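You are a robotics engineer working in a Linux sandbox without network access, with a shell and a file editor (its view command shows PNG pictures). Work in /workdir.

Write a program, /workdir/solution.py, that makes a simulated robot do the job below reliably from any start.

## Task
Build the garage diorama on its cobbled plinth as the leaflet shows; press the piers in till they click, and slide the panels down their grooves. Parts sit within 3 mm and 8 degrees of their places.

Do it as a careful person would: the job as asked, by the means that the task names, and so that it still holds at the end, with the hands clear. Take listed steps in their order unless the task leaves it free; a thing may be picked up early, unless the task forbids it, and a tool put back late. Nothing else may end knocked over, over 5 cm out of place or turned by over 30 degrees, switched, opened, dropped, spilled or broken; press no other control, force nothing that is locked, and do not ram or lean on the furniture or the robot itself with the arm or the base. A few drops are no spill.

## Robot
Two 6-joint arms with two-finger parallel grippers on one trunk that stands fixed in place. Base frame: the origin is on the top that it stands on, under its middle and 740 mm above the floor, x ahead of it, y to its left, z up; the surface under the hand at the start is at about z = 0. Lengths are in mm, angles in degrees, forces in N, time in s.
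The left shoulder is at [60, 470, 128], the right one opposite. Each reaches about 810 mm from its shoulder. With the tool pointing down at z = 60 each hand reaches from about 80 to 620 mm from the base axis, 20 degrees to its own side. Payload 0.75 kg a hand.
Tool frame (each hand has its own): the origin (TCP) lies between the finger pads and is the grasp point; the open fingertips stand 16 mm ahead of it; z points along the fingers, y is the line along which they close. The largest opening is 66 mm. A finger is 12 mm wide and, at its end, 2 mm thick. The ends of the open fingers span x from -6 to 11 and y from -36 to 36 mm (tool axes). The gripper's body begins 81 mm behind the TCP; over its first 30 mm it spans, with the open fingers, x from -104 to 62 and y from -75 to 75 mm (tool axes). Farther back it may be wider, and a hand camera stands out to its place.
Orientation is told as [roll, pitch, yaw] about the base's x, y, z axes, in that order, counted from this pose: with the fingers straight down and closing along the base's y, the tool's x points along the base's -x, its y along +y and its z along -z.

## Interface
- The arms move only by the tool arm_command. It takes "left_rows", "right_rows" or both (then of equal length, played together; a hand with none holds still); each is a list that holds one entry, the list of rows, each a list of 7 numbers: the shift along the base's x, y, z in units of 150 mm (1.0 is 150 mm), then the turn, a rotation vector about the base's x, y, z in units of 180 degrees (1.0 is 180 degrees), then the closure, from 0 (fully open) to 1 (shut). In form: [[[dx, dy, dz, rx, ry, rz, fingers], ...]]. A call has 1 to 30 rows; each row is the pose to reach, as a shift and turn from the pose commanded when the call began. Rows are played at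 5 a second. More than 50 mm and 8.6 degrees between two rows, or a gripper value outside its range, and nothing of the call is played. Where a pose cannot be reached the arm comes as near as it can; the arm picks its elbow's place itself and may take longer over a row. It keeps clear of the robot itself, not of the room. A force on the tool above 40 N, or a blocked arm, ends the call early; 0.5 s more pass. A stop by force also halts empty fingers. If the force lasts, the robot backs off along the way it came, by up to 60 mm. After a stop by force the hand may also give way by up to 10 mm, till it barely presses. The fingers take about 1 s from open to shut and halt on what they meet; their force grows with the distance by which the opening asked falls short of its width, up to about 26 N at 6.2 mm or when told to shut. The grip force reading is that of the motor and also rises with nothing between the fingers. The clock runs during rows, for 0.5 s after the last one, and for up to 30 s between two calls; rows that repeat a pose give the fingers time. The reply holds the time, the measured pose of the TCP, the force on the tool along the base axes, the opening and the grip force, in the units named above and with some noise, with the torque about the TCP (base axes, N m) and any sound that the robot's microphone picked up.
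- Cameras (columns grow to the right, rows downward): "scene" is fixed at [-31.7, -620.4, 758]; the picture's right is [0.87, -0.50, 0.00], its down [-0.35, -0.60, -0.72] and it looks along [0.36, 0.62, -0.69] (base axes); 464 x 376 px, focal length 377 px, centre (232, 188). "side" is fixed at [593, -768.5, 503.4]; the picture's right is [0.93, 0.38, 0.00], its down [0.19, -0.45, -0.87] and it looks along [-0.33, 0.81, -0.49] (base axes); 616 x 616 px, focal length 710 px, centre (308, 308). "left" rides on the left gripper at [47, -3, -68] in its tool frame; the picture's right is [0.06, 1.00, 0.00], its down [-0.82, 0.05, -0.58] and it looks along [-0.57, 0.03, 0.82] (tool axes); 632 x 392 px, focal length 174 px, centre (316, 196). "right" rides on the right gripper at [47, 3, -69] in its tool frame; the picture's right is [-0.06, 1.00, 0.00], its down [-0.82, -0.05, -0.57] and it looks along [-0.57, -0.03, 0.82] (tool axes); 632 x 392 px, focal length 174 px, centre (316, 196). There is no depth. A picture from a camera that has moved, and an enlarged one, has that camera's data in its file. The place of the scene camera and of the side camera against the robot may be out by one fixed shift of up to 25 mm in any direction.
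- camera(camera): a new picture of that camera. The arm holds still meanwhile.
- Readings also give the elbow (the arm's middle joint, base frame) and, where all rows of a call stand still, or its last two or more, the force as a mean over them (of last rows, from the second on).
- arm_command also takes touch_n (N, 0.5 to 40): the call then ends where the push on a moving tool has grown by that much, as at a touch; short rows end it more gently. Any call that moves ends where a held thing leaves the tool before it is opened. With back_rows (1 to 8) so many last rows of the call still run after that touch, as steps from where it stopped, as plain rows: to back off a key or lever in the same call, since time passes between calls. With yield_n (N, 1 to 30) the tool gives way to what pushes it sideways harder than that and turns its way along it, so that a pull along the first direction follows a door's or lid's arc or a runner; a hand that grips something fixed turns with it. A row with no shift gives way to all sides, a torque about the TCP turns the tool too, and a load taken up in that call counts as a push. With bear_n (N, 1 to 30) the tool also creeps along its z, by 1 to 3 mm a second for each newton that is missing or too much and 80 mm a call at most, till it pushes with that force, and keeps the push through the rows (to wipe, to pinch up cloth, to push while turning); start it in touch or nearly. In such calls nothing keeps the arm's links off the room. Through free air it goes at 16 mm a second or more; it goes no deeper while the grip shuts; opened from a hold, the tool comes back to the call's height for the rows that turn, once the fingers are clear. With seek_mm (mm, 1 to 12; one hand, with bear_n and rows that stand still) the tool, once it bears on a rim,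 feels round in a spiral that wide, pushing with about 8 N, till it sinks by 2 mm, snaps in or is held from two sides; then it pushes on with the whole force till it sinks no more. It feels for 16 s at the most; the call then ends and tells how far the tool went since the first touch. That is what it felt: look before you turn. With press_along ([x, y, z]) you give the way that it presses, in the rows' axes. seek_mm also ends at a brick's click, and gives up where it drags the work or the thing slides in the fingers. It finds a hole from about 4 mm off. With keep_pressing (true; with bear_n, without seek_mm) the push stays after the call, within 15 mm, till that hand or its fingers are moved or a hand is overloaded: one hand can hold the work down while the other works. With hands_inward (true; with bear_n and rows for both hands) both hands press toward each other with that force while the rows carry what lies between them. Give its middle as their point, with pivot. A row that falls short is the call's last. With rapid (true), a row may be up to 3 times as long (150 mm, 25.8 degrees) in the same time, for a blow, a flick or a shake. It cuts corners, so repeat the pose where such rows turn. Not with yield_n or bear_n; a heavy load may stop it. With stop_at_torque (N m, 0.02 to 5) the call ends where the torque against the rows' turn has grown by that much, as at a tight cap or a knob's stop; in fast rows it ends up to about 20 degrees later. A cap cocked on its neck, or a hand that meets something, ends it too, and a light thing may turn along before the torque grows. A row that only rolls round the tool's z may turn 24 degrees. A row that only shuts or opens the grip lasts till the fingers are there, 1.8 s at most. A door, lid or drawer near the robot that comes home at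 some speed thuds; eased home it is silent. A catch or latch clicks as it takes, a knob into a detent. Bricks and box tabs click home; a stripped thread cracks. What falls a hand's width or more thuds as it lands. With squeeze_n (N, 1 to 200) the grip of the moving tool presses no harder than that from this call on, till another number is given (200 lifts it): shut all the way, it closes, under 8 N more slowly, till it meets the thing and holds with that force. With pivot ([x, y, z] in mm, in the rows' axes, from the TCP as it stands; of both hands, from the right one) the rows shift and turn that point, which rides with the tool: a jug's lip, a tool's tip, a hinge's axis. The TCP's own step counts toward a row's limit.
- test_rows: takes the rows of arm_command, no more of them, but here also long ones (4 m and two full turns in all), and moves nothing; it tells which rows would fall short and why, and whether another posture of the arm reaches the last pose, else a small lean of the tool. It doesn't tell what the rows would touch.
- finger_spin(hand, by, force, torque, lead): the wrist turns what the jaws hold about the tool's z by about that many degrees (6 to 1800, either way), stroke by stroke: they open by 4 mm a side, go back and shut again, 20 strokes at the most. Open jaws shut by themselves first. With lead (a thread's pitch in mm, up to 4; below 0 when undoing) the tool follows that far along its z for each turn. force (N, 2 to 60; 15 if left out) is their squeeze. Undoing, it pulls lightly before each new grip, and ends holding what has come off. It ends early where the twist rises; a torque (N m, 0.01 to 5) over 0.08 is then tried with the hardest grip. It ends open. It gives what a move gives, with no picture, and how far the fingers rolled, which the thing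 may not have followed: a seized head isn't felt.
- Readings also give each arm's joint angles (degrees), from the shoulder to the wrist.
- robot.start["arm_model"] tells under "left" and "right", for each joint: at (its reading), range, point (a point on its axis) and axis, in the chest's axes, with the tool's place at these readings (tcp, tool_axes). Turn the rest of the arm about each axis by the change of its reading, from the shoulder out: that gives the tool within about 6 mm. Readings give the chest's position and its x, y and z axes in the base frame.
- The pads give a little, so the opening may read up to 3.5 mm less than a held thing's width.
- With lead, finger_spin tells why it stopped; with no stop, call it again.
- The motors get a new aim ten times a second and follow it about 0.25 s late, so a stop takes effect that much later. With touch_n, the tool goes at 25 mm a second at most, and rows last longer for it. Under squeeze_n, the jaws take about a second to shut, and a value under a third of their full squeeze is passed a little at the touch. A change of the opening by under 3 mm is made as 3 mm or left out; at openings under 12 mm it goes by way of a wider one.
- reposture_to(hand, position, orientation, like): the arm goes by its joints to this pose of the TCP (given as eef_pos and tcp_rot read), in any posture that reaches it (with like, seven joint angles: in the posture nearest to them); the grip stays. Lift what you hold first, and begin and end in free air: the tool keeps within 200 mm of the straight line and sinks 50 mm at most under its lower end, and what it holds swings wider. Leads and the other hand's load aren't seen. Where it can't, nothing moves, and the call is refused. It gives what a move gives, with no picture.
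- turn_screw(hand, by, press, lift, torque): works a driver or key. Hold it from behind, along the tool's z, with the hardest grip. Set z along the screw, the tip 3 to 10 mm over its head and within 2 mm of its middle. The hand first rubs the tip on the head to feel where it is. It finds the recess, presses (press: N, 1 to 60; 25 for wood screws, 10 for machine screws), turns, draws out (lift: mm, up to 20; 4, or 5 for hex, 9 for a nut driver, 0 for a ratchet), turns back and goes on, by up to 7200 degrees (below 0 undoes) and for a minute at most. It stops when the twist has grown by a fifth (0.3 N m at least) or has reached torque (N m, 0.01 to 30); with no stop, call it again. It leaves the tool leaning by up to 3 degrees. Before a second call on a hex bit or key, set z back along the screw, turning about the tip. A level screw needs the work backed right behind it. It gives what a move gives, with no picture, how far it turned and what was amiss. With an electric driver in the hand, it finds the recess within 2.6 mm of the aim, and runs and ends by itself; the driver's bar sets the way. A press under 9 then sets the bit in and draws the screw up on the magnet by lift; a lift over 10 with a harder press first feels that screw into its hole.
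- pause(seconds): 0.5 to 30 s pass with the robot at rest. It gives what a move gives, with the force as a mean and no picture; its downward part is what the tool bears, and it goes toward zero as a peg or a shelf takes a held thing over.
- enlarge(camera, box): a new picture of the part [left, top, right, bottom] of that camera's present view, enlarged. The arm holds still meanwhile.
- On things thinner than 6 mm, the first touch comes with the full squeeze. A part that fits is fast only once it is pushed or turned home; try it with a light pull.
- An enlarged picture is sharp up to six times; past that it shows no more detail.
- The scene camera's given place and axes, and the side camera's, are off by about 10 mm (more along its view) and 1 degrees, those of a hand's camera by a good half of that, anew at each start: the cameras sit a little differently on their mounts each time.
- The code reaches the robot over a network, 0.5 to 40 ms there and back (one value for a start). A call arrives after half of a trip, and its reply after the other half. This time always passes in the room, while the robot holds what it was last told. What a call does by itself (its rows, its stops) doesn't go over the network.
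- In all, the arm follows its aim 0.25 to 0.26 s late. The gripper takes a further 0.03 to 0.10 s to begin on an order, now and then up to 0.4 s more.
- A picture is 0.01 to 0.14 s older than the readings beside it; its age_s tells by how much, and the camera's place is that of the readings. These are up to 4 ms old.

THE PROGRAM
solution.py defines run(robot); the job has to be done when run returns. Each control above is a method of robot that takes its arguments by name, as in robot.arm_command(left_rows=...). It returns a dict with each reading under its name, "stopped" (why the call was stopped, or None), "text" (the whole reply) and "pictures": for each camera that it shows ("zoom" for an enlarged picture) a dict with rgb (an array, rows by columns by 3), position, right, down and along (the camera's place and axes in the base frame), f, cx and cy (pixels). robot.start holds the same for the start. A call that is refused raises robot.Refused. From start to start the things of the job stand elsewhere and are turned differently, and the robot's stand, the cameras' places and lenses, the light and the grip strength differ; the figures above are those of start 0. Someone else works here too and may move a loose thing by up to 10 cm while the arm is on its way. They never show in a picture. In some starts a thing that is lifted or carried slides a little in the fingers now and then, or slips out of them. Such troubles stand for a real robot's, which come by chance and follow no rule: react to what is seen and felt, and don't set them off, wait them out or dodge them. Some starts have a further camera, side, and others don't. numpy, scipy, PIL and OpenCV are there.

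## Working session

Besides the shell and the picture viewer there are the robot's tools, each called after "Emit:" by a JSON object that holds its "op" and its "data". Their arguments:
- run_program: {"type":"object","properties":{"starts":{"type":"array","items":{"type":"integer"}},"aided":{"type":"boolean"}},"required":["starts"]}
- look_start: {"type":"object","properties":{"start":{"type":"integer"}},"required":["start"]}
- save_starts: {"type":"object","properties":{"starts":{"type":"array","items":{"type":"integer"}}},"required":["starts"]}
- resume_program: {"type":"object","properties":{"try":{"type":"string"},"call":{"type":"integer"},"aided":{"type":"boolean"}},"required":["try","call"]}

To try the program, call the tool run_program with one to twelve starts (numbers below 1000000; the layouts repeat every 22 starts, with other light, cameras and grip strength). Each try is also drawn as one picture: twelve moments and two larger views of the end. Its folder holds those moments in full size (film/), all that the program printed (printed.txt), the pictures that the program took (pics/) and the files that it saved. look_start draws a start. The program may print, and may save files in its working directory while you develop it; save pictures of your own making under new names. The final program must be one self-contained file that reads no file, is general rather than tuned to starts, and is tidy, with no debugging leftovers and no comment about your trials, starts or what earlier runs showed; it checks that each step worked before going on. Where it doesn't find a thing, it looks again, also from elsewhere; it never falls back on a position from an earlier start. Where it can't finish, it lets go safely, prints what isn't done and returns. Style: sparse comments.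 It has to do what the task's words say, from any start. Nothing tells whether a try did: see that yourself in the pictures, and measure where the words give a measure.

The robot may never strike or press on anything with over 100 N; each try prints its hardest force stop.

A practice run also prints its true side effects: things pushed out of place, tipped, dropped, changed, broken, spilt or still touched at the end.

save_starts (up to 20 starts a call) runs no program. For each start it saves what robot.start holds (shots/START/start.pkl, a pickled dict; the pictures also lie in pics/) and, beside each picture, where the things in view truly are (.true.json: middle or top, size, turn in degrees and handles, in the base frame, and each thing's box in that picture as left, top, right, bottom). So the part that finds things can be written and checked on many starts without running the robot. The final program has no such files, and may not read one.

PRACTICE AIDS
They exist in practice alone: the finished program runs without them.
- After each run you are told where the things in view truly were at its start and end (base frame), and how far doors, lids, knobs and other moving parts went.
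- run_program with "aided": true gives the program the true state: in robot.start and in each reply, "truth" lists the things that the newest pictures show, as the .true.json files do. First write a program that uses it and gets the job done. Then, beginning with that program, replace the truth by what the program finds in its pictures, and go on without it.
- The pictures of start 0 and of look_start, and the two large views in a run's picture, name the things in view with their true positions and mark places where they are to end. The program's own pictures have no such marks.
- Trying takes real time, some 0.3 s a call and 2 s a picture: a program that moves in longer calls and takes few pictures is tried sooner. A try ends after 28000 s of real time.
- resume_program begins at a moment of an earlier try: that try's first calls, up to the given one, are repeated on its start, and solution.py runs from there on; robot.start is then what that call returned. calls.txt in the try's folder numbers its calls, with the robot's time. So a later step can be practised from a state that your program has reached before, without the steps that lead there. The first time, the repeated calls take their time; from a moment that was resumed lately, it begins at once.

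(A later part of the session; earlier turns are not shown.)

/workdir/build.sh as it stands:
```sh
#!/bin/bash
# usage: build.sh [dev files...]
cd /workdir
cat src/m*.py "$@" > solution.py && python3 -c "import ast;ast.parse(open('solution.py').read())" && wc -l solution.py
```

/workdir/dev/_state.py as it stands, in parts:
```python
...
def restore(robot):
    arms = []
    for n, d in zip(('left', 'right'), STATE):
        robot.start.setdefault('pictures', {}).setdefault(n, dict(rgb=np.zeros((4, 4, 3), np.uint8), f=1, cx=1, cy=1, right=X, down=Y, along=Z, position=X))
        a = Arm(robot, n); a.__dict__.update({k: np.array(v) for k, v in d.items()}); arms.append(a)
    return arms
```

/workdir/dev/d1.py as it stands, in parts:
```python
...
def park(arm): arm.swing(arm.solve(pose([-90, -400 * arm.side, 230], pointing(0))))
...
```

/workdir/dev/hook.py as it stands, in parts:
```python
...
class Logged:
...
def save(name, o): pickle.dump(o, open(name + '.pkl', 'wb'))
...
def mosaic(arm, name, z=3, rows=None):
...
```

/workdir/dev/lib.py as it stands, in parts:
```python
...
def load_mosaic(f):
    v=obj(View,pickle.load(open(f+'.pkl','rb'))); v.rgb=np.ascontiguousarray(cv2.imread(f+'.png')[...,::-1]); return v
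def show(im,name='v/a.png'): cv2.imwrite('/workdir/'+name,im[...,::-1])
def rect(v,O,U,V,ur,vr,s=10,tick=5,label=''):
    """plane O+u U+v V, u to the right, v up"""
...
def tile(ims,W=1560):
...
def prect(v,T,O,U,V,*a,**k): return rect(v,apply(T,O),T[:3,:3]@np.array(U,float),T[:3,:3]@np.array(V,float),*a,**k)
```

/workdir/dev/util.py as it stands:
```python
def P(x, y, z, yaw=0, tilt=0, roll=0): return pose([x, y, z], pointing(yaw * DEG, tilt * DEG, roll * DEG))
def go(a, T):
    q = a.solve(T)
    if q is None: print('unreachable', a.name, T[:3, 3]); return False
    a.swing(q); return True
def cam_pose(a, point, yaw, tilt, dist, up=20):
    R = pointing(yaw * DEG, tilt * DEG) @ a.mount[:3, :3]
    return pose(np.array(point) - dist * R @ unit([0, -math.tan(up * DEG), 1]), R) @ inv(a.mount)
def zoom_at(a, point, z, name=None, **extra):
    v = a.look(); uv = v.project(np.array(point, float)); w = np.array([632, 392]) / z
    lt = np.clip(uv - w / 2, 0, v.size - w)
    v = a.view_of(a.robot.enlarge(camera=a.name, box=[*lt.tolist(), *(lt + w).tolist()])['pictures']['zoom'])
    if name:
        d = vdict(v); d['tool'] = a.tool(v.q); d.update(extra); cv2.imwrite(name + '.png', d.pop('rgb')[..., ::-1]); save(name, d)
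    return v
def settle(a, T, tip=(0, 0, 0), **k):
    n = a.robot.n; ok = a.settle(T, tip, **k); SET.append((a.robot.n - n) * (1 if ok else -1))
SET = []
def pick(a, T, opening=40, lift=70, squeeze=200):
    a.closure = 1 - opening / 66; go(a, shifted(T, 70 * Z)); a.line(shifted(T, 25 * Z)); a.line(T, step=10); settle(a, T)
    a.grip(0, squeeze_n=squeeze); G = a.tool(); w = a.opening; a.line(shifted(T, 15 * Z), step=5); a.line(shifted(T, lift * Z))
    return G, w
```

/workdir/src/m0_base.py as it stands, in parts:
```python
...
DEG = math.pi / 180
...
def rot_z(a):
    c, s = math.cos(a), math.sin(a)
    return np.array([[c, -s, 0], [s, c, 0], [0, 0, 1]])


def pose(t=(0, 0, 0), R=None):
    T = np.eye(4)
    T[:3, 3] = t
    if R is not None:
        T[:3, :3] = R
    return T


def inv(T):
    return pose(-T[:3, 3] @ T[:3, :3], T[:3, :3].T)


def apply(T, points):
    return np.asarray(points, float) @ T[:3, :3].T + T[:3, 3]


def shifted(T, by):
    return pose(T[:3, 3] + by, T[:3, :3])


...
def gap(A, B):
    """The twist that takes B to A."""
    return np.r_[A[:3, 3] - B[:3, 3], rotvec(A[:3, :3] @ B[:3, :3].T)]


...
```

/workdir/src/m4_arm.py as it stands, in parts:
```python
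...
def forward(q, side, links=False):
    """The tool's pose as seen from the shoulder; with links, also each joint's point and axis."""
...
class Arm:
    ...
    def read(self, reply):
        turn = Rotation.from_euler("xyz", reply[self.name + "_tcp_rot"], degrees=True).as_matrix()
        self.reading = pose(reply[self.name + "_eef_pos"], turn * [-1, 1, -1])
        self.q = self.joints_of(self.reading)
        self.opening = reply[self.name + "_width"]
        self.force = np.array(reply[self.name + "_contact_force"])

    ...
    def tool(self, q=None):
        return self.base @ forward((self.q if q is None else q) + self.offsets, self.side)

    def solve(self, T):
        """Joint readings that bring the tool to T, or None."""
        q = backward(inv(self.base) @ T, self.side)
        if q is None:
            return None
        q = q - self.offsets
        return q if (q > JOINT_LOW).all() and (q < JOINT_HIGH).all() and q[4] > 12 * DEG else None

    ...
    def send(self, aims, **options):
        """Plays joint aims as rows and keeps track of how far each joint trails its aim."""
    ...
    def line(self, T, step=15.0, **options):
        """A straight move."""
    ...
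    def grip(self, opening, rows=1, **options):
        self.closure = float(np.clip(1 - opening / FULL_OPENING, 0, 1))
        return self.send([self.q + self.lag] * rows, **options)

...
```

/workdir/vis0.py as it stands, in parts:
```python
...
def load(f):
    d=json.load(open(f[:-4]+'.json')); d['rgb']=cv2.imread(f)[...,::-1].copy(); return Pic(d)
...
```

View /workdir/v/a.png

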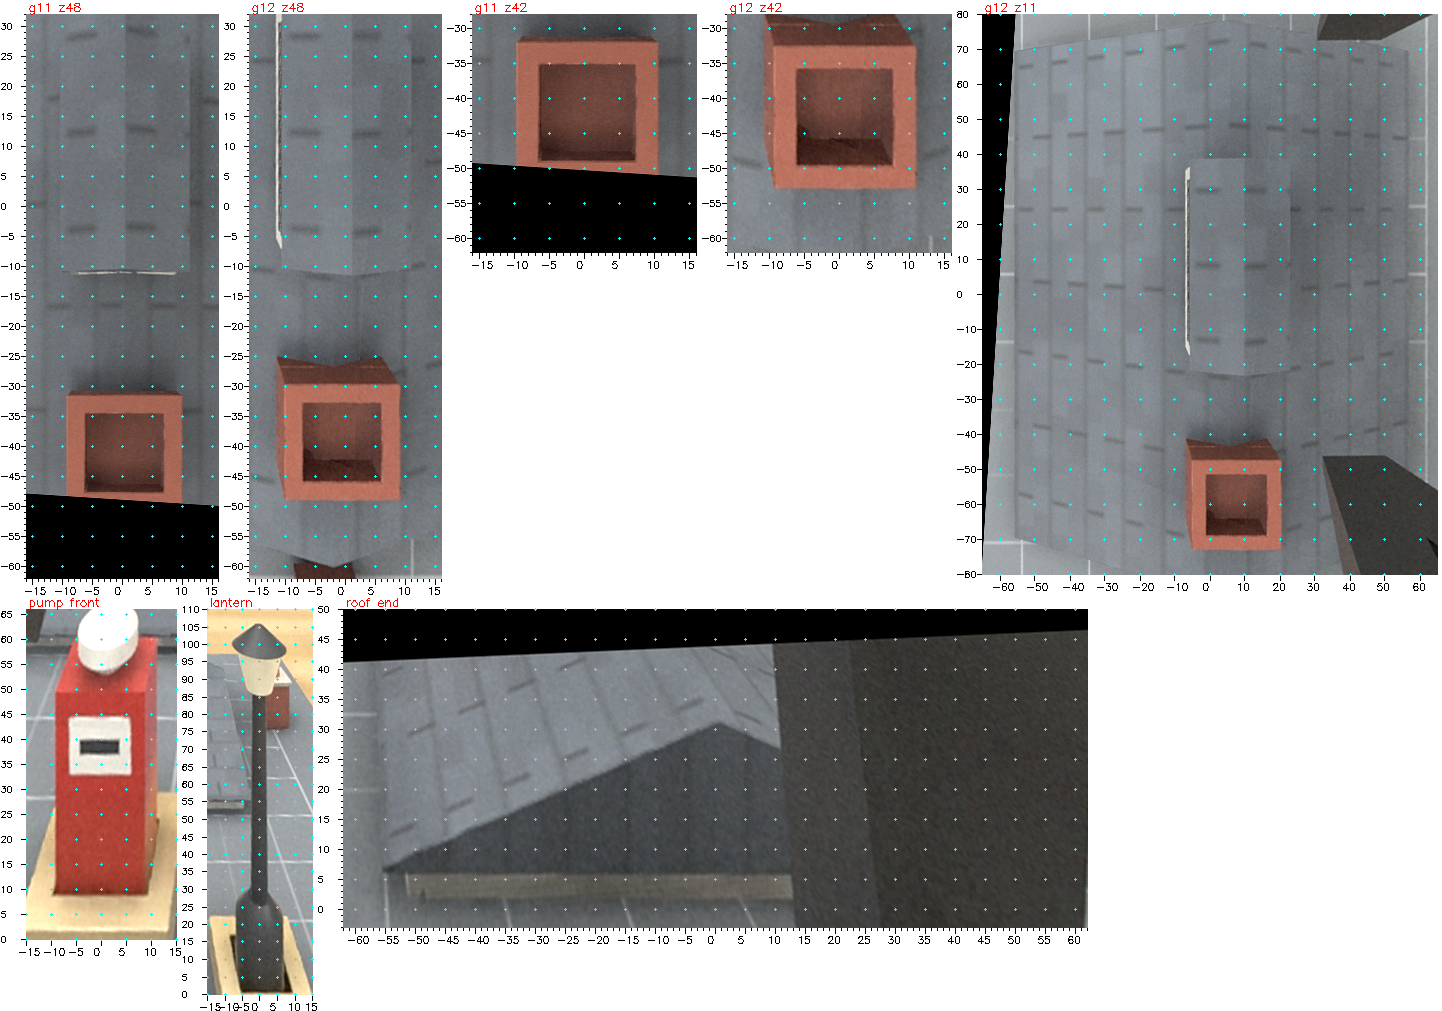

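```bash
cd /workdir && cat > dev/d3.py <<'E'
def run(robot):
    robot = Logged(robot); L, R = restore(robot)
    try:
        for i, (yaw, g) in enumerate(((0, 66), (90, 66), (90, 20), (180, 20), (45, 40))):
            R.closure = 1 - g / 66
            if go(R, P(-30, -120, 150, yaw)) and go(L, cam_pose(L, [-30, -120, 220], -90, 68, 260, 12)):
                v = mosaic(L, 'hand_%d' % i, 3, 2); save('hand_%d_holder' % i, R.tool())
        park(L); park(R)
        for name, a, b, T, drop, h in (('pump', R, L, P(-30, -290, 50, 0), (-200, -140), 45), ('lantern', R, L, P(-30, -360, 80, 0), (-200, -200), 75), ('chimney', R, L, P(89, -402, 30, 3), (-200, -260), 25), ('drum', R, L, P(-72, -202, 34, 0), (-120, -250), 29), ('roof', R, L, P(85, -292, 54, 90), (80, -300), 54)):
            G, w = pick(a, T, opening=26 if name == 'chimney' else 40, lift=120); print(name, w, G[:3, 3] - T[:3, 3]); m = -a.side
            mosaic(a, name + '_own', 3)
            for i, H in enumerate((P(-40, -70, 210, 0), P(-40, -70, 210, 90), P(-40, -60, 200, 90, 70))):
                if not go(a, H): continue
                c = apply(H, [0, 0, h * .5]); d = 200 if name == 'roof' else 145
                if go(b, cam_pose(b, c, -90, 40 if i == 2 else 62, d, 15)):
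                    zoom_at(b, apply(a.tool(), [0, 0, h * .4]), 2 if name == 'roof' else 3 if name == 'lantern' else 5, '%s_%d' % (name, i), holder=a.tool(), grasp=G)
                go(b, P(-60, 230, 230, -90, 20))
            go(a, P(-40, -80, 210, 90 * (name == 'roof'))); Y0 = 90 * (name == 'roof'); go(a, P(*drop, 170, Y0)); a.line(P(*drop, h + 3, Y0)); a.grip(40); a.line(P(*drop, 190, Y0))
        print(SET)
    finally: save('log', robot.log)
E
./build.sh dev/hook.py dev/d1.py dev/_state.py dev/util.py dev/d3.py
```

```text
615 solution.py
```

Emit:
{"op": "resume_program", "data": {"try": "011_start2", "call": 62}}

```text
start 2: the program ran to its end; ended at 418 s after 255 calls; force stops 0; side effects: none; picture: runs/013_start2/film.png
truly, at the start (base frame, mm): long window panel middle [475.0, 370.0, 39.0], turned -90.0 degrees; garage door panel middle [400.0, 370.0, 39.0], turned -90.0 degrees; short window panel middle [475.0, 243.0, 39.0], turned -90.0 degrees; short window panel middle [400.0, 243.0, 39.0], turned -90.0 degrees; low yard panel middle [315.0, 370.0, 23.0], turned -90.0 degrees; low yard panel middle [315.0, 250.0, 23.0], turned -90.0 degrees; slate roof middle [440.0, -290.0, 28.0], turned -90.0 degrees; brick chimney middle [444.0, -387.0, 22.0], turned -87.0 degrees; petrol dispenser middle [325.0, -275.0, 36.0], turned -90.0 degrees; street lantern post middle [325.0, -345.0, 58.0], turned -90.0 degrees; blue oil drum middle [210.0, -357.0, 18.0], turned 131.0 degrees; blue oil drum middle [283.0, -187.0, 18.0], turned -85.0 degrees; tall brick pier middle [243.0, 155.0, 43.0], turned -90.0 degrees; tall brick pier middle [243.0, 99.0, 43.0], turned -90.0 degrees; tall brick pier middle [243.0, 43.0, 43.0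], turned -90.0 degrees; tall brick pier middle [243.0, -13.0, 43.0], turned -90.0 degrees
truly, at the end (base frame, mm): long window panel middle [475.0, 370.0, 39.0], turned -90.0 degrees; garage door panel middle [400.0, 370.0, 39.0], turned -90.0 degrees; short window panel middle [475.0, 243.0, 39.0], turned -90.0 degrees; short window panel middle [400.0, 243.0, 39.0], turned -90.0 degrees; low yard panel middle [315.0, 370.0, 23.0], turned -90.0 degrees; low yard panel middle [315.0, 250.0, 23.0], turned -90.0 degrees; slate roof middle [433.0, -298.0, 28.0], turned -90.0 degrees; brick chimney middle [153.0, -249.0, 17.0], turned -90.0 degrees; petrol dispenser middle [156.0, -128.0, 31.0], turned -89.0 degrees; street lantern post middle [155.0, -189.0, 53.0], turned -92.0 degrees; blue oil drum middle [210.0, -357.0, 18.0], turned 131.0 degrees; blue oil drum middle [236.0, -236.0, 18.0], turned -81.0 degrees; tall brick pier middle [243.0, 155.0, 43.0], turned -90.0 degrees; tall brick pier middle [243.0, 99.0, 43.0], turned -90.0 degrees; tall brick pier middle [243.0, 43.0, 43.0], turned -90.0 degrees; tall brick pier middle [243.0, -13.0, 43.0], turned -90.0 degrees
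pump 16.8 [ 0.25 -0.08 -0.01]
lantern 2.8 [ 0.13 -0.39  0.21]
chimney 12.0 [ 0.63  0.57 -0.38]
drum 15.0 [-0.21  0.42  0.17]
roof 20.8 [ 0.83 -0.17  0.44]
[6, 2, 3, 8, 1]
```

```bash
cd /workdir && cat > dev/g1.py <<'E'
exec(open('dev/lib.py').read())
D='runs/013_start2/'
def gam(im,g=.7): return (255*(np.clip(im/220.,0,1))**g).astype(np.uint8)
def held(n,T0):
    v=load_mosaic(D+n); T=v.holder@inv(v.grasp)@T0; print(n,(inv(T)@v.T[:,3])[:3]); return v,T
def face(n,T0,off,ur,vr,s):
    v,T=held(n,T0); c=(inv(T)@v.T[:,3])[:3]; k=int(abs(c[1])>abs(c[0])); N=np.eye(3)[k]*np.sign(c[k])
    return gam(prect(v,T,N*off,np.cross(Z,N),Z,ur,vr,s,label=n+str(N)))
ims=[face('pump_0',pose([-30,-290,5]),9,(-10,10),(-2,66),6),face('pump_1',pose([-30,-290,5]),6.5,(-12,12),(-2,66),6),
 face('lantern_0',pose([-30,-360,5]),0,(-10,10),(-2,110),4),face('lantern_1',pose([-30,-360,5]),0,(-10,10),(-2,110),4),
 face('chimney_0',pose([89,-402,5],rot_z(3*DEG)),6.5,(-11,11),(-2,38),10),face('chimney_1',pose([89,-402,5],rot_z(3*DEG)),6.5,(-11,11),(-2,38),10),
 face('drum_1',pose([-72,-202,5]),0,(-11,11),(-3,30),10)]
T0=pose([85,-305,5])
ims+=[face('roof_0',T0,11,(-50,60),(20,56),6),face('roof_1',T0,69,(-60,60),(-4,40),6)]
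v,T=held('roof_2',T0); ims.append(gam(prect(v,T,[0,0,0],X,Y,(-60,60),(-75,75),3.2,tick=10,label='under')))
show(tile(ims))
ims=[]
for i,(U,ur) in enumerate(((X,(-125,110)),(Y,(-100,100)),(Y,(-100,100)),(X,(-125,110)))):
    v=load_mosaic(D+'hand_%d'%i); T=pickle.load(open(D+'hand_%d_holder.pkl'%i,'rb')); print((inv(T)@v.T[:,3])[:3])
    ims.append(gam(prect(v,T,[0,0,0],U,-Z,ur,(-25,190),2.2,tick=20,label='hand%d'%i),.55))
show(tile(ims,1100),'v/b.png')
E
python3 dev/g1.py
```

```text
pump_0 [ -6.27 142.14  49.33]
pump_1 [147.09  -0.74  28.95]
lantern_0 [ -5.26 143.92  60.41]
lantern_1 [147.41   0.53  52.44]
chimney_0 [ -3.22 143.7   30.29]
chimney_1 [146.42   6.59  16.26]
drum_1 [143.83   3.62  19.75]
roof_0 [-196.35    7.45   55.9 ]
roof_1 [ -4.28 208.78  49.85]
roof_2 [  -6.75  158.65 -108.46]
[  6.72 261.44 -75.74]
[-260.68   14.05  -58.74]
[-258.7    10.34  -66.89]
[ -10.24 -257.99  -67.09]
```

View /workdir/v/a.png

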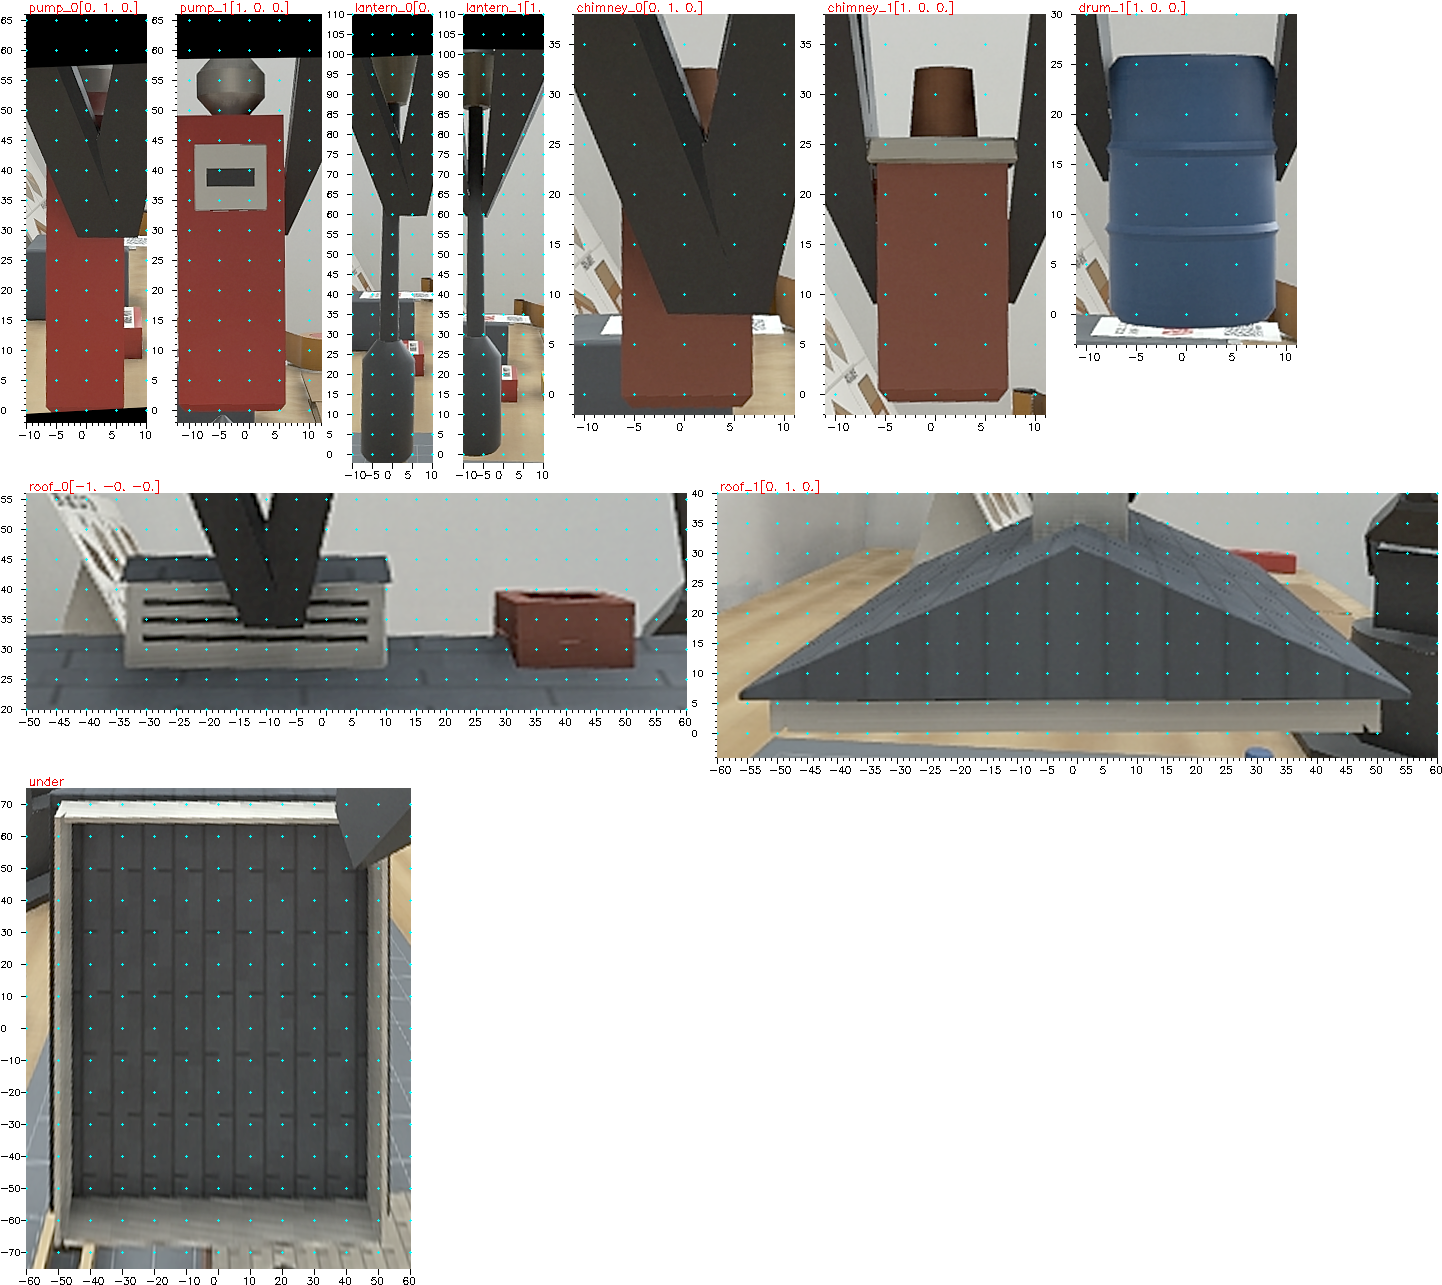

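View /workdir/v/b.png

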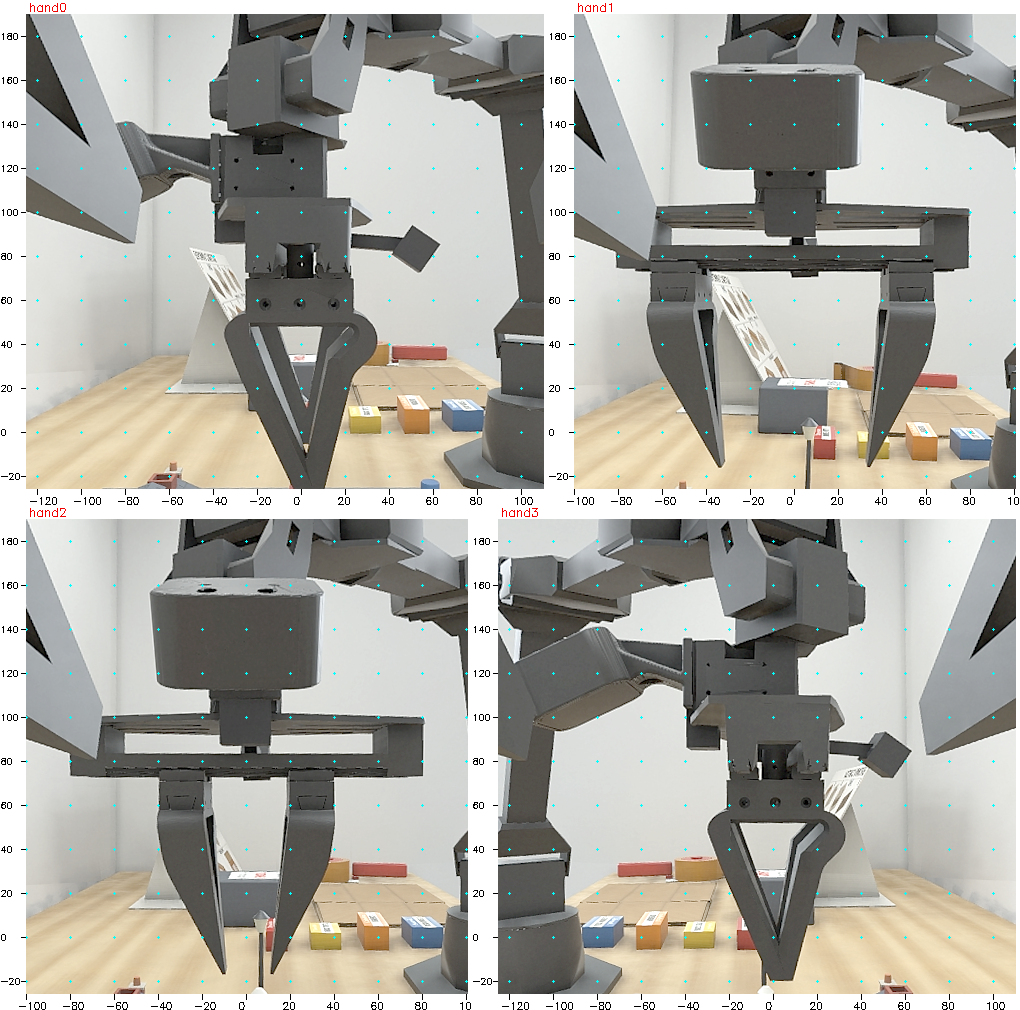

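```bash
cd /workdir
python3 - <<'E'
import pickle
L=pickle.load(open('runs/013_start2/log.pkl','rb'))
p=None
for e in L:
    r=e['reply']
    if 'left_eef_pos' not in r: continue
    if p:
        for h in('left','right'):
            if h+'_rows' not in e['args']:
                d=[round(a-b,1) for a,b in zip(r[h+'_eef_pos'],p[h+'_eef_pos'])]
                if max(map(abs,d))>.5: print(e['n'],h,d,r[h+'_eef_pos'],r[h+'_contact_force'],p[h+'_contact_force'],r['text'][-150:].replace('\n','|') if 0 else '')
    p=r
E
```

```text
21 right [-0.3, -0.2, -0.6] [326.9, -101.9, 146.3] [5.0, 7.4, 3.1] [5.1, 5.4, 3.6] 
80 right [3.2, -2.0, 0.1] [316.8, -53.9, 217.1] [-5.9, -11.4, -4.5] [-5.7, -10.1, -2.8] 
83 right [-1.1, 1.1, -1.0] [315.7, -52.8, 216.1] [-5.3, -8.4, -4.3] [-5.9, -11.4, -4.5] 
84 left [0.4, 0.6, 0.1] [293.5, 244.1, 232.2] [6.3, -4.2, 2.0] [6.0, -5.1, 0.5] 
119 right [7.1, -5.3, 0.2] [324.0, -57.8, 214.4] [-4.3, -11.0, -7.4] [-3.5, -3.6, -3.5] 
122 right [-5.9, 3.4, -0.1] [318.1, -54.4, 214.3] [-4.6, -8.4, -4.6] [-4.3, -11.0, -7.4] 
```

```bash
cd /workdir
cat >> dev/util.py <<'E'
def extra(r):
    return ' | '.join(l for l in r['text'].split('\n') if not l.startswith(('time', 'left_', 'right_', 'chest', 'left j', 'right j')))
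def rep(a, tag, r, H, goal):
    e = gap(a.tool() @ H, goal); print(' ', tag, e * [1, 1, 1, 57.3, 57.3, 57.3], 'F', a.force, 't', r['time'], r['stopped'] or '', extra(r))
def still(a, n=2, **k): return a.send([a.q + a.lag] * n, **k)
E
cat > dev/d4.py <<'E'
def run(robot):
    robot = Logged(robot); L, R = restore(robot); a = L
    try:
        for y0, s, tilt, off in ((140, (110, 0), 22, 0), (84, (30, 0), 12, 1.5), (28, (110, 110), 0, 0), (-28, (30, 110), 0, 2.5)):
            T0 = pose([-112, y0, 5]); T = P(-112, y0 + 1, 75, -90, tilt)
            G, w = pick(a, T, opening=34, lift=110); H = inv(T) @ T0; H[[0, 2], 3] = (inv(G) @ T0)[[0, 2], 3]
            goal = pose([s[0], s[1] + .2, 21]); W = goal @ inv(H)
            go(a, shifted(W, [0, 20, 95])); a.line(shifted(W, 25 * Z)); A = shifted(W, [off, 0, 11]); a.line(A); settle(a, A, H[:3, 3])
            print('pier', s, 'settled', gap(a.tool() @ H, goal) * [1, 1, 1, 57.3, 57.3, 57.3])
            if off == 0:
                rep(a, 'bear', still(a, 5, bear_n=4, press_along=[0, 0, -1]), H, goal)
            rep(a, 'seek', still(a, 2, bear_n=25, seek_mm=4, press_along=[0, 0, -1]), H, goal)
            rep(a, 'open', a.grip(34), H, goal); a.line(shifted(a.tool(), 60 * Z))
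        print(SET)
        go(a, P(20, 130, 130, -60, 0)); mosaic(a, 'after', 3, 2); park(a)
    finally: save('log', robot.log)
E
./build.sh dev/hook.py dev/d1.py dev/_state.py dev/util.py dev/d4.py
```

```text
616 solution.py
```

Emit:
{"op": "resume_program", "data": {"try": "011_start2", "call": 62}}

```text
start 2: the program ran to its end; ended at 265 s after 97 calls; force stops 0; side effects: none; picture: runs/014_start2/film.png
truly, at the start (base frame, mm): long window panel middle [475.0, 370.0, 39.0], turned -90.0 degrees; garage door panel middle [400.0, 370.0, 39.0], turned -90.0 degrees; short window panel middle [475.0, 243.0, 39.0], turned -90.0 degrees; short window panel middle [400.0, 243.0, 39.0], turned -90.0 degrees; low yard panel middle [315.0, 370.0, 23.0], turned -90.0 degrees; low yard panel middle [315.0, 250.0, 23.0], turned -90.0 degrees; slate roof middle [440.0, -290.0, 28.0], turned -90.0 degrees; brick chimney middle [444.0, -387.0, 22.0], turned -87.0 degrees; petrol dispenser middle [325.0, -275.0, 36.0], turned -90.0 degrees; street lantern post middle [325.0, -345.0, 58.0], turned -90.0 degrees; blue oil drum middle [210.0, -357.0, 18.0], turned 131.0 degrees; blue oil drum middle [283.0, -187.0, 18.0], turned -85.0 degrees; tall brick pier middle [243.0, 155.0, 43.0], turned -90.0 degrees; tall brick pier middle [243.0, 99.0, 43.0], turned -90.0 degrees; tall brick pier middle [243.0, 43.0, 43.0], turned -90.0 degrees; tall brick pier middle [243.0, -13.0, 43.0], turned -90.0 degrees
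truly, at the end (base frame, mm): long window panel middle [475.0, 370.0, 39.0], turned -90.0 degrees; garage door panel middle [400.0, 370.0, 39.0], turned -90.0 degrees; short window panel middle [475.0, 243.0, 39.0], turned -90.0 degrees; short window panel middle [400.0, 243.0, 39.0], turned -90.0 degrees; low yard panel middle [315.0, 370.0, 23.0], turned -90.0 degrees; low yard panel middle [315.0, 250.0, 23.0], turned -90.0 degrees; slate roof middle [440.0, -290.0, 28.0], turned -90.0 degrees; brick chimney middle [444.0, -387.0, 22.0], turned -87.0 degrees; petrol dispenser middle [325.0, -275.0, 36.0], turned -90.0 degrees; street lantern post middle [325.0, -345.0, 58.0], turned -90.0 degrees; blue oil drum middle [210.0, -357.0, 18.0], turned 131.0 degrees; blue oil drum middle [283.0, -187.0, 18.0], turned -85.0 degrees; tall brick pier middle [464.0, 15.0, 59.0], turned -90.0 degrees; tall brick pier middle [384.0, 16.0, 59.0], turned -89.0 degrees; tall brick pier middle [433.0, 148.0, 37.0], turned -141.0 degrees; tall brick pier middle [392.0, 121.0, 67.0], turned -90.0 degrees
pier (110, 0) settled [ 0.27 -0.33  9.79  0.19 -0.22 -0.19]
  bear [ 0.14 -0.51  0.32  0.09 -0.02  0.02] F [ 2.9 -1.7  6.2] t 127.2  
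  seek [ 2.02 -3.13 -0.82 -1.51 -0.7   0.23] F [-8.4  5.8 -3.9] t 129.6 stopped in row 2 (left hand): it sank and bears again, or is held from two sides; the commanded pose is now the measured one the left tool went since the first touch: [0.8, -0.7, -1.1] | heard: snap | stopped in row 2 (left hand): it sank and bears again, or is held from two sides; the commanded pose is now the measured one
  open [ 2.02 -3.13 -0.82 -1.51 -0.7   0.23] F [-4.3  2.3 -2. ] t 130.7  
pier (30, 0) settled [ 1.65  0.36 11.21 -0.02  0.04  0.03]
  seek [ 0.25 -1.16 -0.85 -1.03 -1.15  0.72] F [ 2.1 -1.8  3. ] t 169.8 stopped in row 2 (left hand): it sank and bears again, or is held from two sides; the commanded pose is now the measured one the left tool went since the first touch: [-3.9, 0.9, -9.7] | heard: snap | stopped in row 2 (left hand): it sank and bears again, or is held from two sides; the commanded pose is now the measured one
  open [ 0.56 -0.92 -0.88 -0.93 -1.24  0.73] F [ 2.1 -1.5  0.4] t 170.9  
pier (110, 110) settled [-0.37  0.16 10.23 -0.18 -0.01 -0.09]
  bear [ 0.72 -0.58  7.23 -0.47 -0.32 -0.04] F [ 6.3 -6.8 12.7] t 191.1  
  seek [ 3.29 -4.99  2.69 -1.61 -1.45  0.39] F [-10.5   9.4  11.3] t 207.8  the left tool went since the first touch: [1.4, -3.2, -4.7]
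  open [ 1.46 -3.52 -7.45 -0.84 -0.64  0.1 ] F [0.9 0.1 3.7] t 208.7  
pier (30, 110) settled [ 2.9   0.41 10.62  0.12  0.02  0.01]
  seek [ 8.07 -4.77  5.62 -1.26 -1.13 -0.17] F [-5.3  2.9 13.2] t 258.0  the left tool went since the first touch: [1.6, -1.5, -3.5]
  open [ 8.77 -1.73 -2.09 -0.86 -0.64  0.16] F [ 0.  -1.5  3.8] t 258.9  
[0, 0, 6, 6, 3, 1, 20, 2]
```

```bash
cd /workdir && cat > dev/g1.py <<'E'
exec(open('dev/lib.py').read())
v=load_mosaic('runs/014_start2/after'); print(v.T[:3,3])
ims=[cv2.resize(v.rgb[:784],None,fx=.45,fy=.45,interpolation=cv2.INTER_AREA)]
for c in ((110,0),(30,0)): ims.append(rect(v,[*c,97],X,Y,(-12,12),(-12,12),12,label=str(c)))
show(tile(ims))
E
python3 dev/g1.py
```

```text
[  0.76 175.08 198.72]
```

View /workdir/v/a.png

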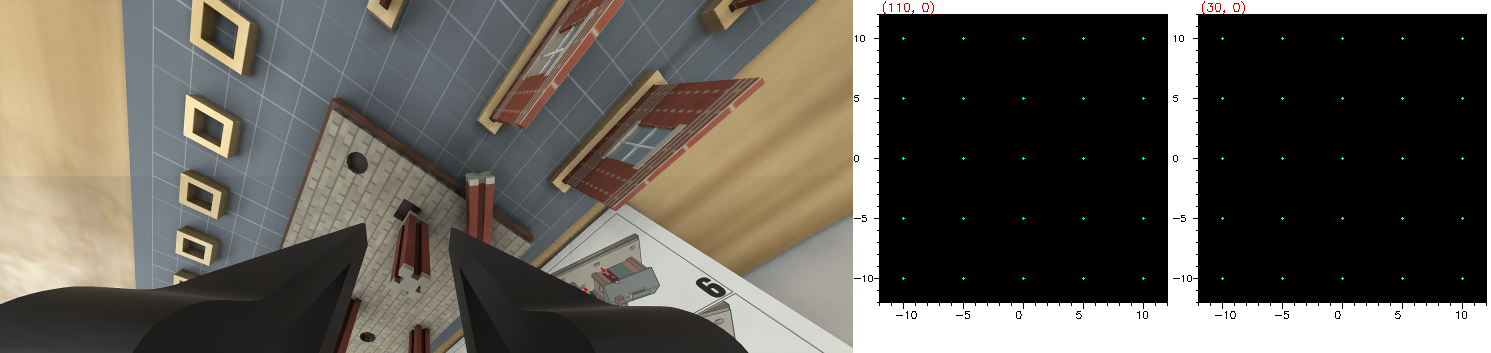

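```bash
cd /workdir && cat > dev/d4.py <<'E'
def run(robot):
    robot = Logged(robot); L, R = restore(robot); D = []
    try:
        for a, T in ((L, P(70, 55, 45, -90, 0)), (L, P(60, 40, 43, 0, 30)), (R, P(60, -110, 45, 40, 10))):
            a.closure = 1; go(a, shifted(T, 100 * Z)); a.line(shifted(T, 3 * Z)); settle(a, shifted(T, 3 * Z)); q0 = a.solve(T); c = a.q + a.lag
            def to(d):
                nonlocal c
                n = q0 + np.array(d) * DEG; s = gap(forward(n, a.side), forward(c, a.side)); c = n
                row = lambda k: [*(s[:3] / 150 * k).tolist(), *(s[3:] / math.pi * k).tolist(), 1.]
                r = robot.arm_command(**{a.name + '_rows': [[row(.5)] + [row(1)] * 4]}); a.read(r)
                D.append((a.side, len(D), c, a.q, np.array(r[a.name + '_mean force']), np.array(r[a.name + '_ft_torque']), a.tool(), r['stopped']))
            for d in ([0, .7, 0, 0, 0, 0], [0, 1.5, 0, 0, 0, 0], [0, 2.5, 0, 0, 0, 0], [0, 2.5, .7, 0, 0, 0], [0, 3.5, 1.2, 0, 0, 0], [0, 4.5, 2, 0, 0, 0], [0, 5.5, 2.6, 0, 0, 0],
                      [.6, 4.5, 2, 0, 0, 0], [-.6, 4.5, 2, 0, 0, 0], [0, 4.5, 2, 1.5, 0, 0], [0, 4.5, 2, -1.5, 0, 0], [0, 4.5, 2, 0, 1.5, 0], [0, 4.5, 2, 0, -1.5, 0], [0, 4.5, 1, 0, 0, 0], [0, 3, 1, 0, 0, 0], [0, 1.5, 0, 0, 0, 0], [0, 0, 0, 0, 0, 0], [0, -1.2, 0, 0, 0, 0]): to(d)
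            a.lag = np.clip(c - a.q, -a.band, a.band); a.line(shifted(T, 100 * Z)); park(a)
        go(L, P(40, 90, 120, -90, 0)); mosaic(L, 'after', 3, 2)
    finally: save('log', robot.log); save('D', D)
E
./build.sh dev/hook.py dev/d1.py dev/_state.py dev/util.py dev/d4.py
```

```text
616 solution.py
```

Emit:
{"op": "resume_program", "data": {"try": "011_start2", "call": 62}}

```text
start 2: the program crashed; ended at 230 s after 98 calls; force stops 3, the hardest at 44 N; side effects: none; picture: runs/015_start2/film.png
truly, at the start (base frame, mm): long window panel middle [475.0, 370.0, 39.0], turned -90.0 degrees; garage door panel middle [400.0, 370.0, 39.0], turned -90.0 degrees; short window panel middle [475.0, 243.0, 39.0], turned -90.0 degrees; short window panel middle [400.0, 243.0, 39.0], turned -90.0 degrees; low yard panel middle [315.0, 370.0, 23.0], turned -90.0 degrees; low yard panel middle [315.0, 250.0, 23.0], turned -90.0 degrees; slate roof middle [440.0, -290.0, 28.0], turned -90.0 degrees; brick chimney middle [444.0, -387.0, 22.0], turned -87.0 degrees; petrol dispenser middle [325.0, -275.0, 36.0], turned -90.0 degrees; street lantern post middle [325.0, -345.0, 58.0], turned -90.0 degrees; blue oil drum middle [210.0, -357.0, 18.0], turned 131.0 degrees; blue oil drum middle [283.0, -187.0, 18.0], turned -85.0 degrees; tall brick pier middle [243.0, 155.0, 43.0], turned -90.0 degrees; tall brick pier middle [243.0, 99.0, 43.0], turned -90.0 degrees; tall brick pier middle [243.0, 43.0, 43.0], turned -90.0 degrees; tall brick pier middle [243.0, -13.0, 43.0], turned -90.0 degrees
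truly, at the end (base frame, mm): long window panel middle [475.0, 370.0, 39.0], turned -90.0 degrees; garage door panel middle [400.0, 370.0, 39.0], turned -90.0 degrees; short window panel middle [475.0, 243.0, 39.0], turned -90.0 degrees; short window panel middle [400.0, 243.0, 39.0], turned -90.0 degrees; low yard panel middle [315.0, 370.0, 23.0], turned -90.0 degrees; low yard panel middle [315.0, 250.0, 23.0], turned -90.0 degrees; slate roof middle [440.0, -290.0, 28.0], turned -90.0 degrees; brick chimney middle [444.0, -387.0, 22.0], turned -87.0 degrees; petrol dispenser middle [325.0, -275.0, 36.0], turned -90.0 degrees; street lantern post middle [325.0, -345.0, 58.0], turned -90.0 degrees; blue oil drum middle [210.0, -357.0, 18.0], turned 131.0 degrees; blue oil drum middle [283.0, -187.0, 18.0], turned -85.0 degrees; tall brick pier middle [243.0, 155.0, 43.0], turned -90.0 degrees; tall brick pier middle [243.0, 99.0, 43.0], turned -90.0 degrees; tall brick pier middle [243.0, 43.0, 43.0], turned -90.0 degrees; tall brick pier middle [243.0, -13.0, 43.0], turned -90.0 degrees
Traceback (most recent call last):
  File "solution.py", line 613, in run
    [.6, 4.5, 2, 0, 0, 0], [-.6, 4.5, 2, 0, 0, 0], [0, 4.5, 2, 1.5, 0, 0], [0, 4.5, 2, -1.5, 0, 0], [0, 4.5, 2, 0, 1.5, 0], [0, 4.5, 2, 0, -1.5, 0], [0, 4.5, 1, 0, 0, 0], [0, 3, 1, 0, 0, 0], [0, 1.5, 0, 0, 0, 0], [0, 0, 0, 0, 0, 0], [0, -1.2, 0, 0, 0, 0]): to(d)
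                                                                                                                                                                                                                                                                 ~~^^^
  File "solution.py", line 611, in to
    D.append((a.side, len(D), c, a.q, np.array(r[a.name + '_mean force']), np.array(r[a.name + '_ft_torque']), a.tool(), r['stopped']))
                                               ~^^^^^^^^^^^^^^^^^^^^^^^^
KeyError: 'right_mean force'
```

```bash
cd /workdir && cat > dev/t_k.py <<'E'
exec(open('dev/lib.py').read())
D=pickle.load(open('runs/015_start2/D.pkl','rb'))
for s,i,c,q,F,T,tool,st in D[:43]:
    print(i,'lag',(c-q)/DEG,'F',F,'p',tool[:3,3],(st or '')[:20])
E
python3 dev/t_k.py
```

```text
0 lag [-0.03  0.9  -0.37 -0.06  0.31  0.13] F [-10.16  11.46   0.29] p [69.38 54.9  45.01] 
1 lag [-0.02  1.53 -0.05 -0.08  0.02  0.16] F [-8.93 10.16  7.83] p [69.58 54.79 45.01] 
2 lag [-0.02  2.52 -0.06 -0.07  0.03  0.06] F [-5.95  7.1  16.79] p [69.58 54.79 44.91] 
3 lag [-0.02  2.52  0.64 -0.07  0.03  0.06] F [-2.07  1.75 18.96] p [69.58 54.79 44.91] 
4 lag [-0.02  3.52  1.13 -0.07  0.04  0.06] F [-0.55 -0.13 28.01] p [69.58 54.79 44.81] 
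5 lag [0.1  4.63 1.76 0.09 0.38 0.13] F [ 7.97 -9.53 39.87] p [71.19 55.52 44.97] stopped in row 4 (le
6 lag [0.1  5.65 2.29 0.09 0.42 0.03] F [ 6.19 -6.84  9.36] p [71.09 55.62 44.87] 
7 lag [ 0.04  4.7   1.6   0.15  0.24 -0.03] F [-4.36  5.18 -1.01] p [65.97 52.32 44.9 ] 
8 lag [-0.26  4.7   1.6   0.15  0.24 -0.04] F [-1.85  2.31  0.44] p [72.26 58.   44.85] 
9 lag [0.49 4.62 1.7  0.71 0.21 0.  ] F [ 2.71 -0.82  2.88] p [71.11 56.62 44.62] 
10 lag [-0.1   4.69  1.63 -0.12  0.22  0.  ] F [ 1.5  -2.05  0.64] p [72.41 58.01 44.95] 
11 lag [-0.07  4.66  1.7  -0.05  0.07  0.04] F [-3.9   4.17 -0.94] p [65.26 58.99 45.06] 
12 lag [-0.1   4.61  1.79  0.05  0.14 -0.01] F [ 3.7  -4.63  1.48] p [72.69 50.8  45.05] 
13 lag [-0.09  4.67  1.51  0.08  0.51  0.05] F [-7.    8.19 -1.93] p [72.45 51.39 49.25] 
14 lag [-0.08  3.18  2.43  0.03 -0.07  0.01] F [-1.79  1.89 -4.28] p [73.87 49.83 54.16] 
15 lag [-0.11  2.19  2.89  0.07 -0.28 -0.02] F [ 3.59 -3.95 -4.89] p [77.96 45.16 66.81] 
16 lag [-0.11  1.84  3.67  0.05 -0.35  0.06] F [ 3.53 -4.   -4.56] p [80.66 42.17 82.17] 
17 lag [-0.15  1.02  4.81  0.11 -0.89  0.  ] F [ 3.05 -3.09 -5.66] p [82.5  39.85 92.03] 
18 lag [ 0.18  1.25 -0.08 -0.32  0.19  0.29] F [-5.08  8.73  9.75] p [60.91 39.96 47.39] 
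19 lag [ 0.01  1.88  0.1   0.15 -0.14 -0.14] F [-6.91 10.96 16.58] p [60.9  39.71 47.33] 
20 lag [ 0.02  2.88  0.11  0.13 -0.07  0.31] F [-8.41 12.11 23.24] p [61.01 39.51 47.34] 
21 lag [0.01 2.91 0.72 0.27 0.05 0.1 ] F [-4.18  4.21 25.5 ] p [61.13 39.53 47.33] 
22 lag [-0.08  3.86  1.17  0.6   0.04  0.1 ] F [-3.51  1.61 35.78] p [61.05 39.48 47.01] 
23 lag [-0.16  4.84  1.97  0.87  0.05 -0.13] F [-2.27  3.56 39.45] p [61.07 39.11 47.29] stopped in row 4 (le
24 lag [-0.22  5.86  2.46  1.18  0.09 -0.34] F [ 3.52 -7.44  7.31] p [61.09 39.25 47.27] 
25 lag [ 0.14  4.82  2.12  0.7  -0.11  0.12] F [-1.51  3.83 -0.03] p [58.78 37.08 47.61] 
26 lag [-0.62  4.87  1.9   0.98  0.22 -0.19] F [ 1.12 -4.25  1.51] p [62.29 39.73 47.38] 
27 lag [ 0.15  4.91  1.97  1.87  0.24 -0.38] F [ 2.55 -1.03  2.  ] p [62.35 39.96 47.33] 
28 lag [0.08 4.92 1.96 0.09 0.17 0.57] F [-0.68  1.62 -0.09] p [64.62 40.62 49.01] 
29 lag [ 0.01  4.91  1.96  0.95  0.64 -0.09] F [ 2.91 -4.06 -0.47] p [61.91 43.29 47.63] 
30 lag [ 0.01  4.88  1.95  0.8   0.15 -0.1 ] F [ 2.44 -4.77  0.98] p [63.23 34.76 48.15] 
31 lag [0.   4.87 1.64 0.34 0.65 0.32] F [-3.73  7.01 -1.24] p [63.31 34.78 50.92] 
32 lag [0.02 3.39 2.21 0.7  0.28 0.06] F [ 3.21 -5.57 -4.43] p [65.54 33.93 54.74] 
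33 lag [-0.01  2.51  3.03  0.6  -0.09  0.13] F [ 1.88 -2.14 -6.09] p [69.95 26.63 71.13] 
34 lag [-0.    1.94  3.96  0.4  -0.46  0.43] F [ 1.85 -2.28 -6.32] p [72.05 23.39 85.26] 
35 lag [-0.01  1.75  4.14  0.46 -0.45  0.12] F [ 3.88 -7.12 -3.86] p [72.96 22.08 96.41] 
36 lag [-0.03  0.91 -0.22 -0.38  0.3  -0.03] F [-0.69  0.29  4.97] p [  59.03 -108.96   45.83] 
37 lag [-0.    1.61 -0.06 -0.45  0.15  0.24] F [-8.06 -8.24 11.07] p [  59.23 -108.85   45.74] 
38 lag [ 0.    2.6  -0.07 -0.43  0.27  0.23] F [-5.78 -5.13 20.08] p [  59.54 -108.66   45.63] 
39 lag [-0.06  2.57  0.67 -0.25  0.23 -0.13] F [-2.08 -1.73 20.05] p [  59.53 -108.57   45.62] 
40 lag [-0.04  3.54  1.21 -0.26  0.22 -0.11] F [ 0.16  0.09 29.16] p [  59.73 -108.57   45.52] 
```

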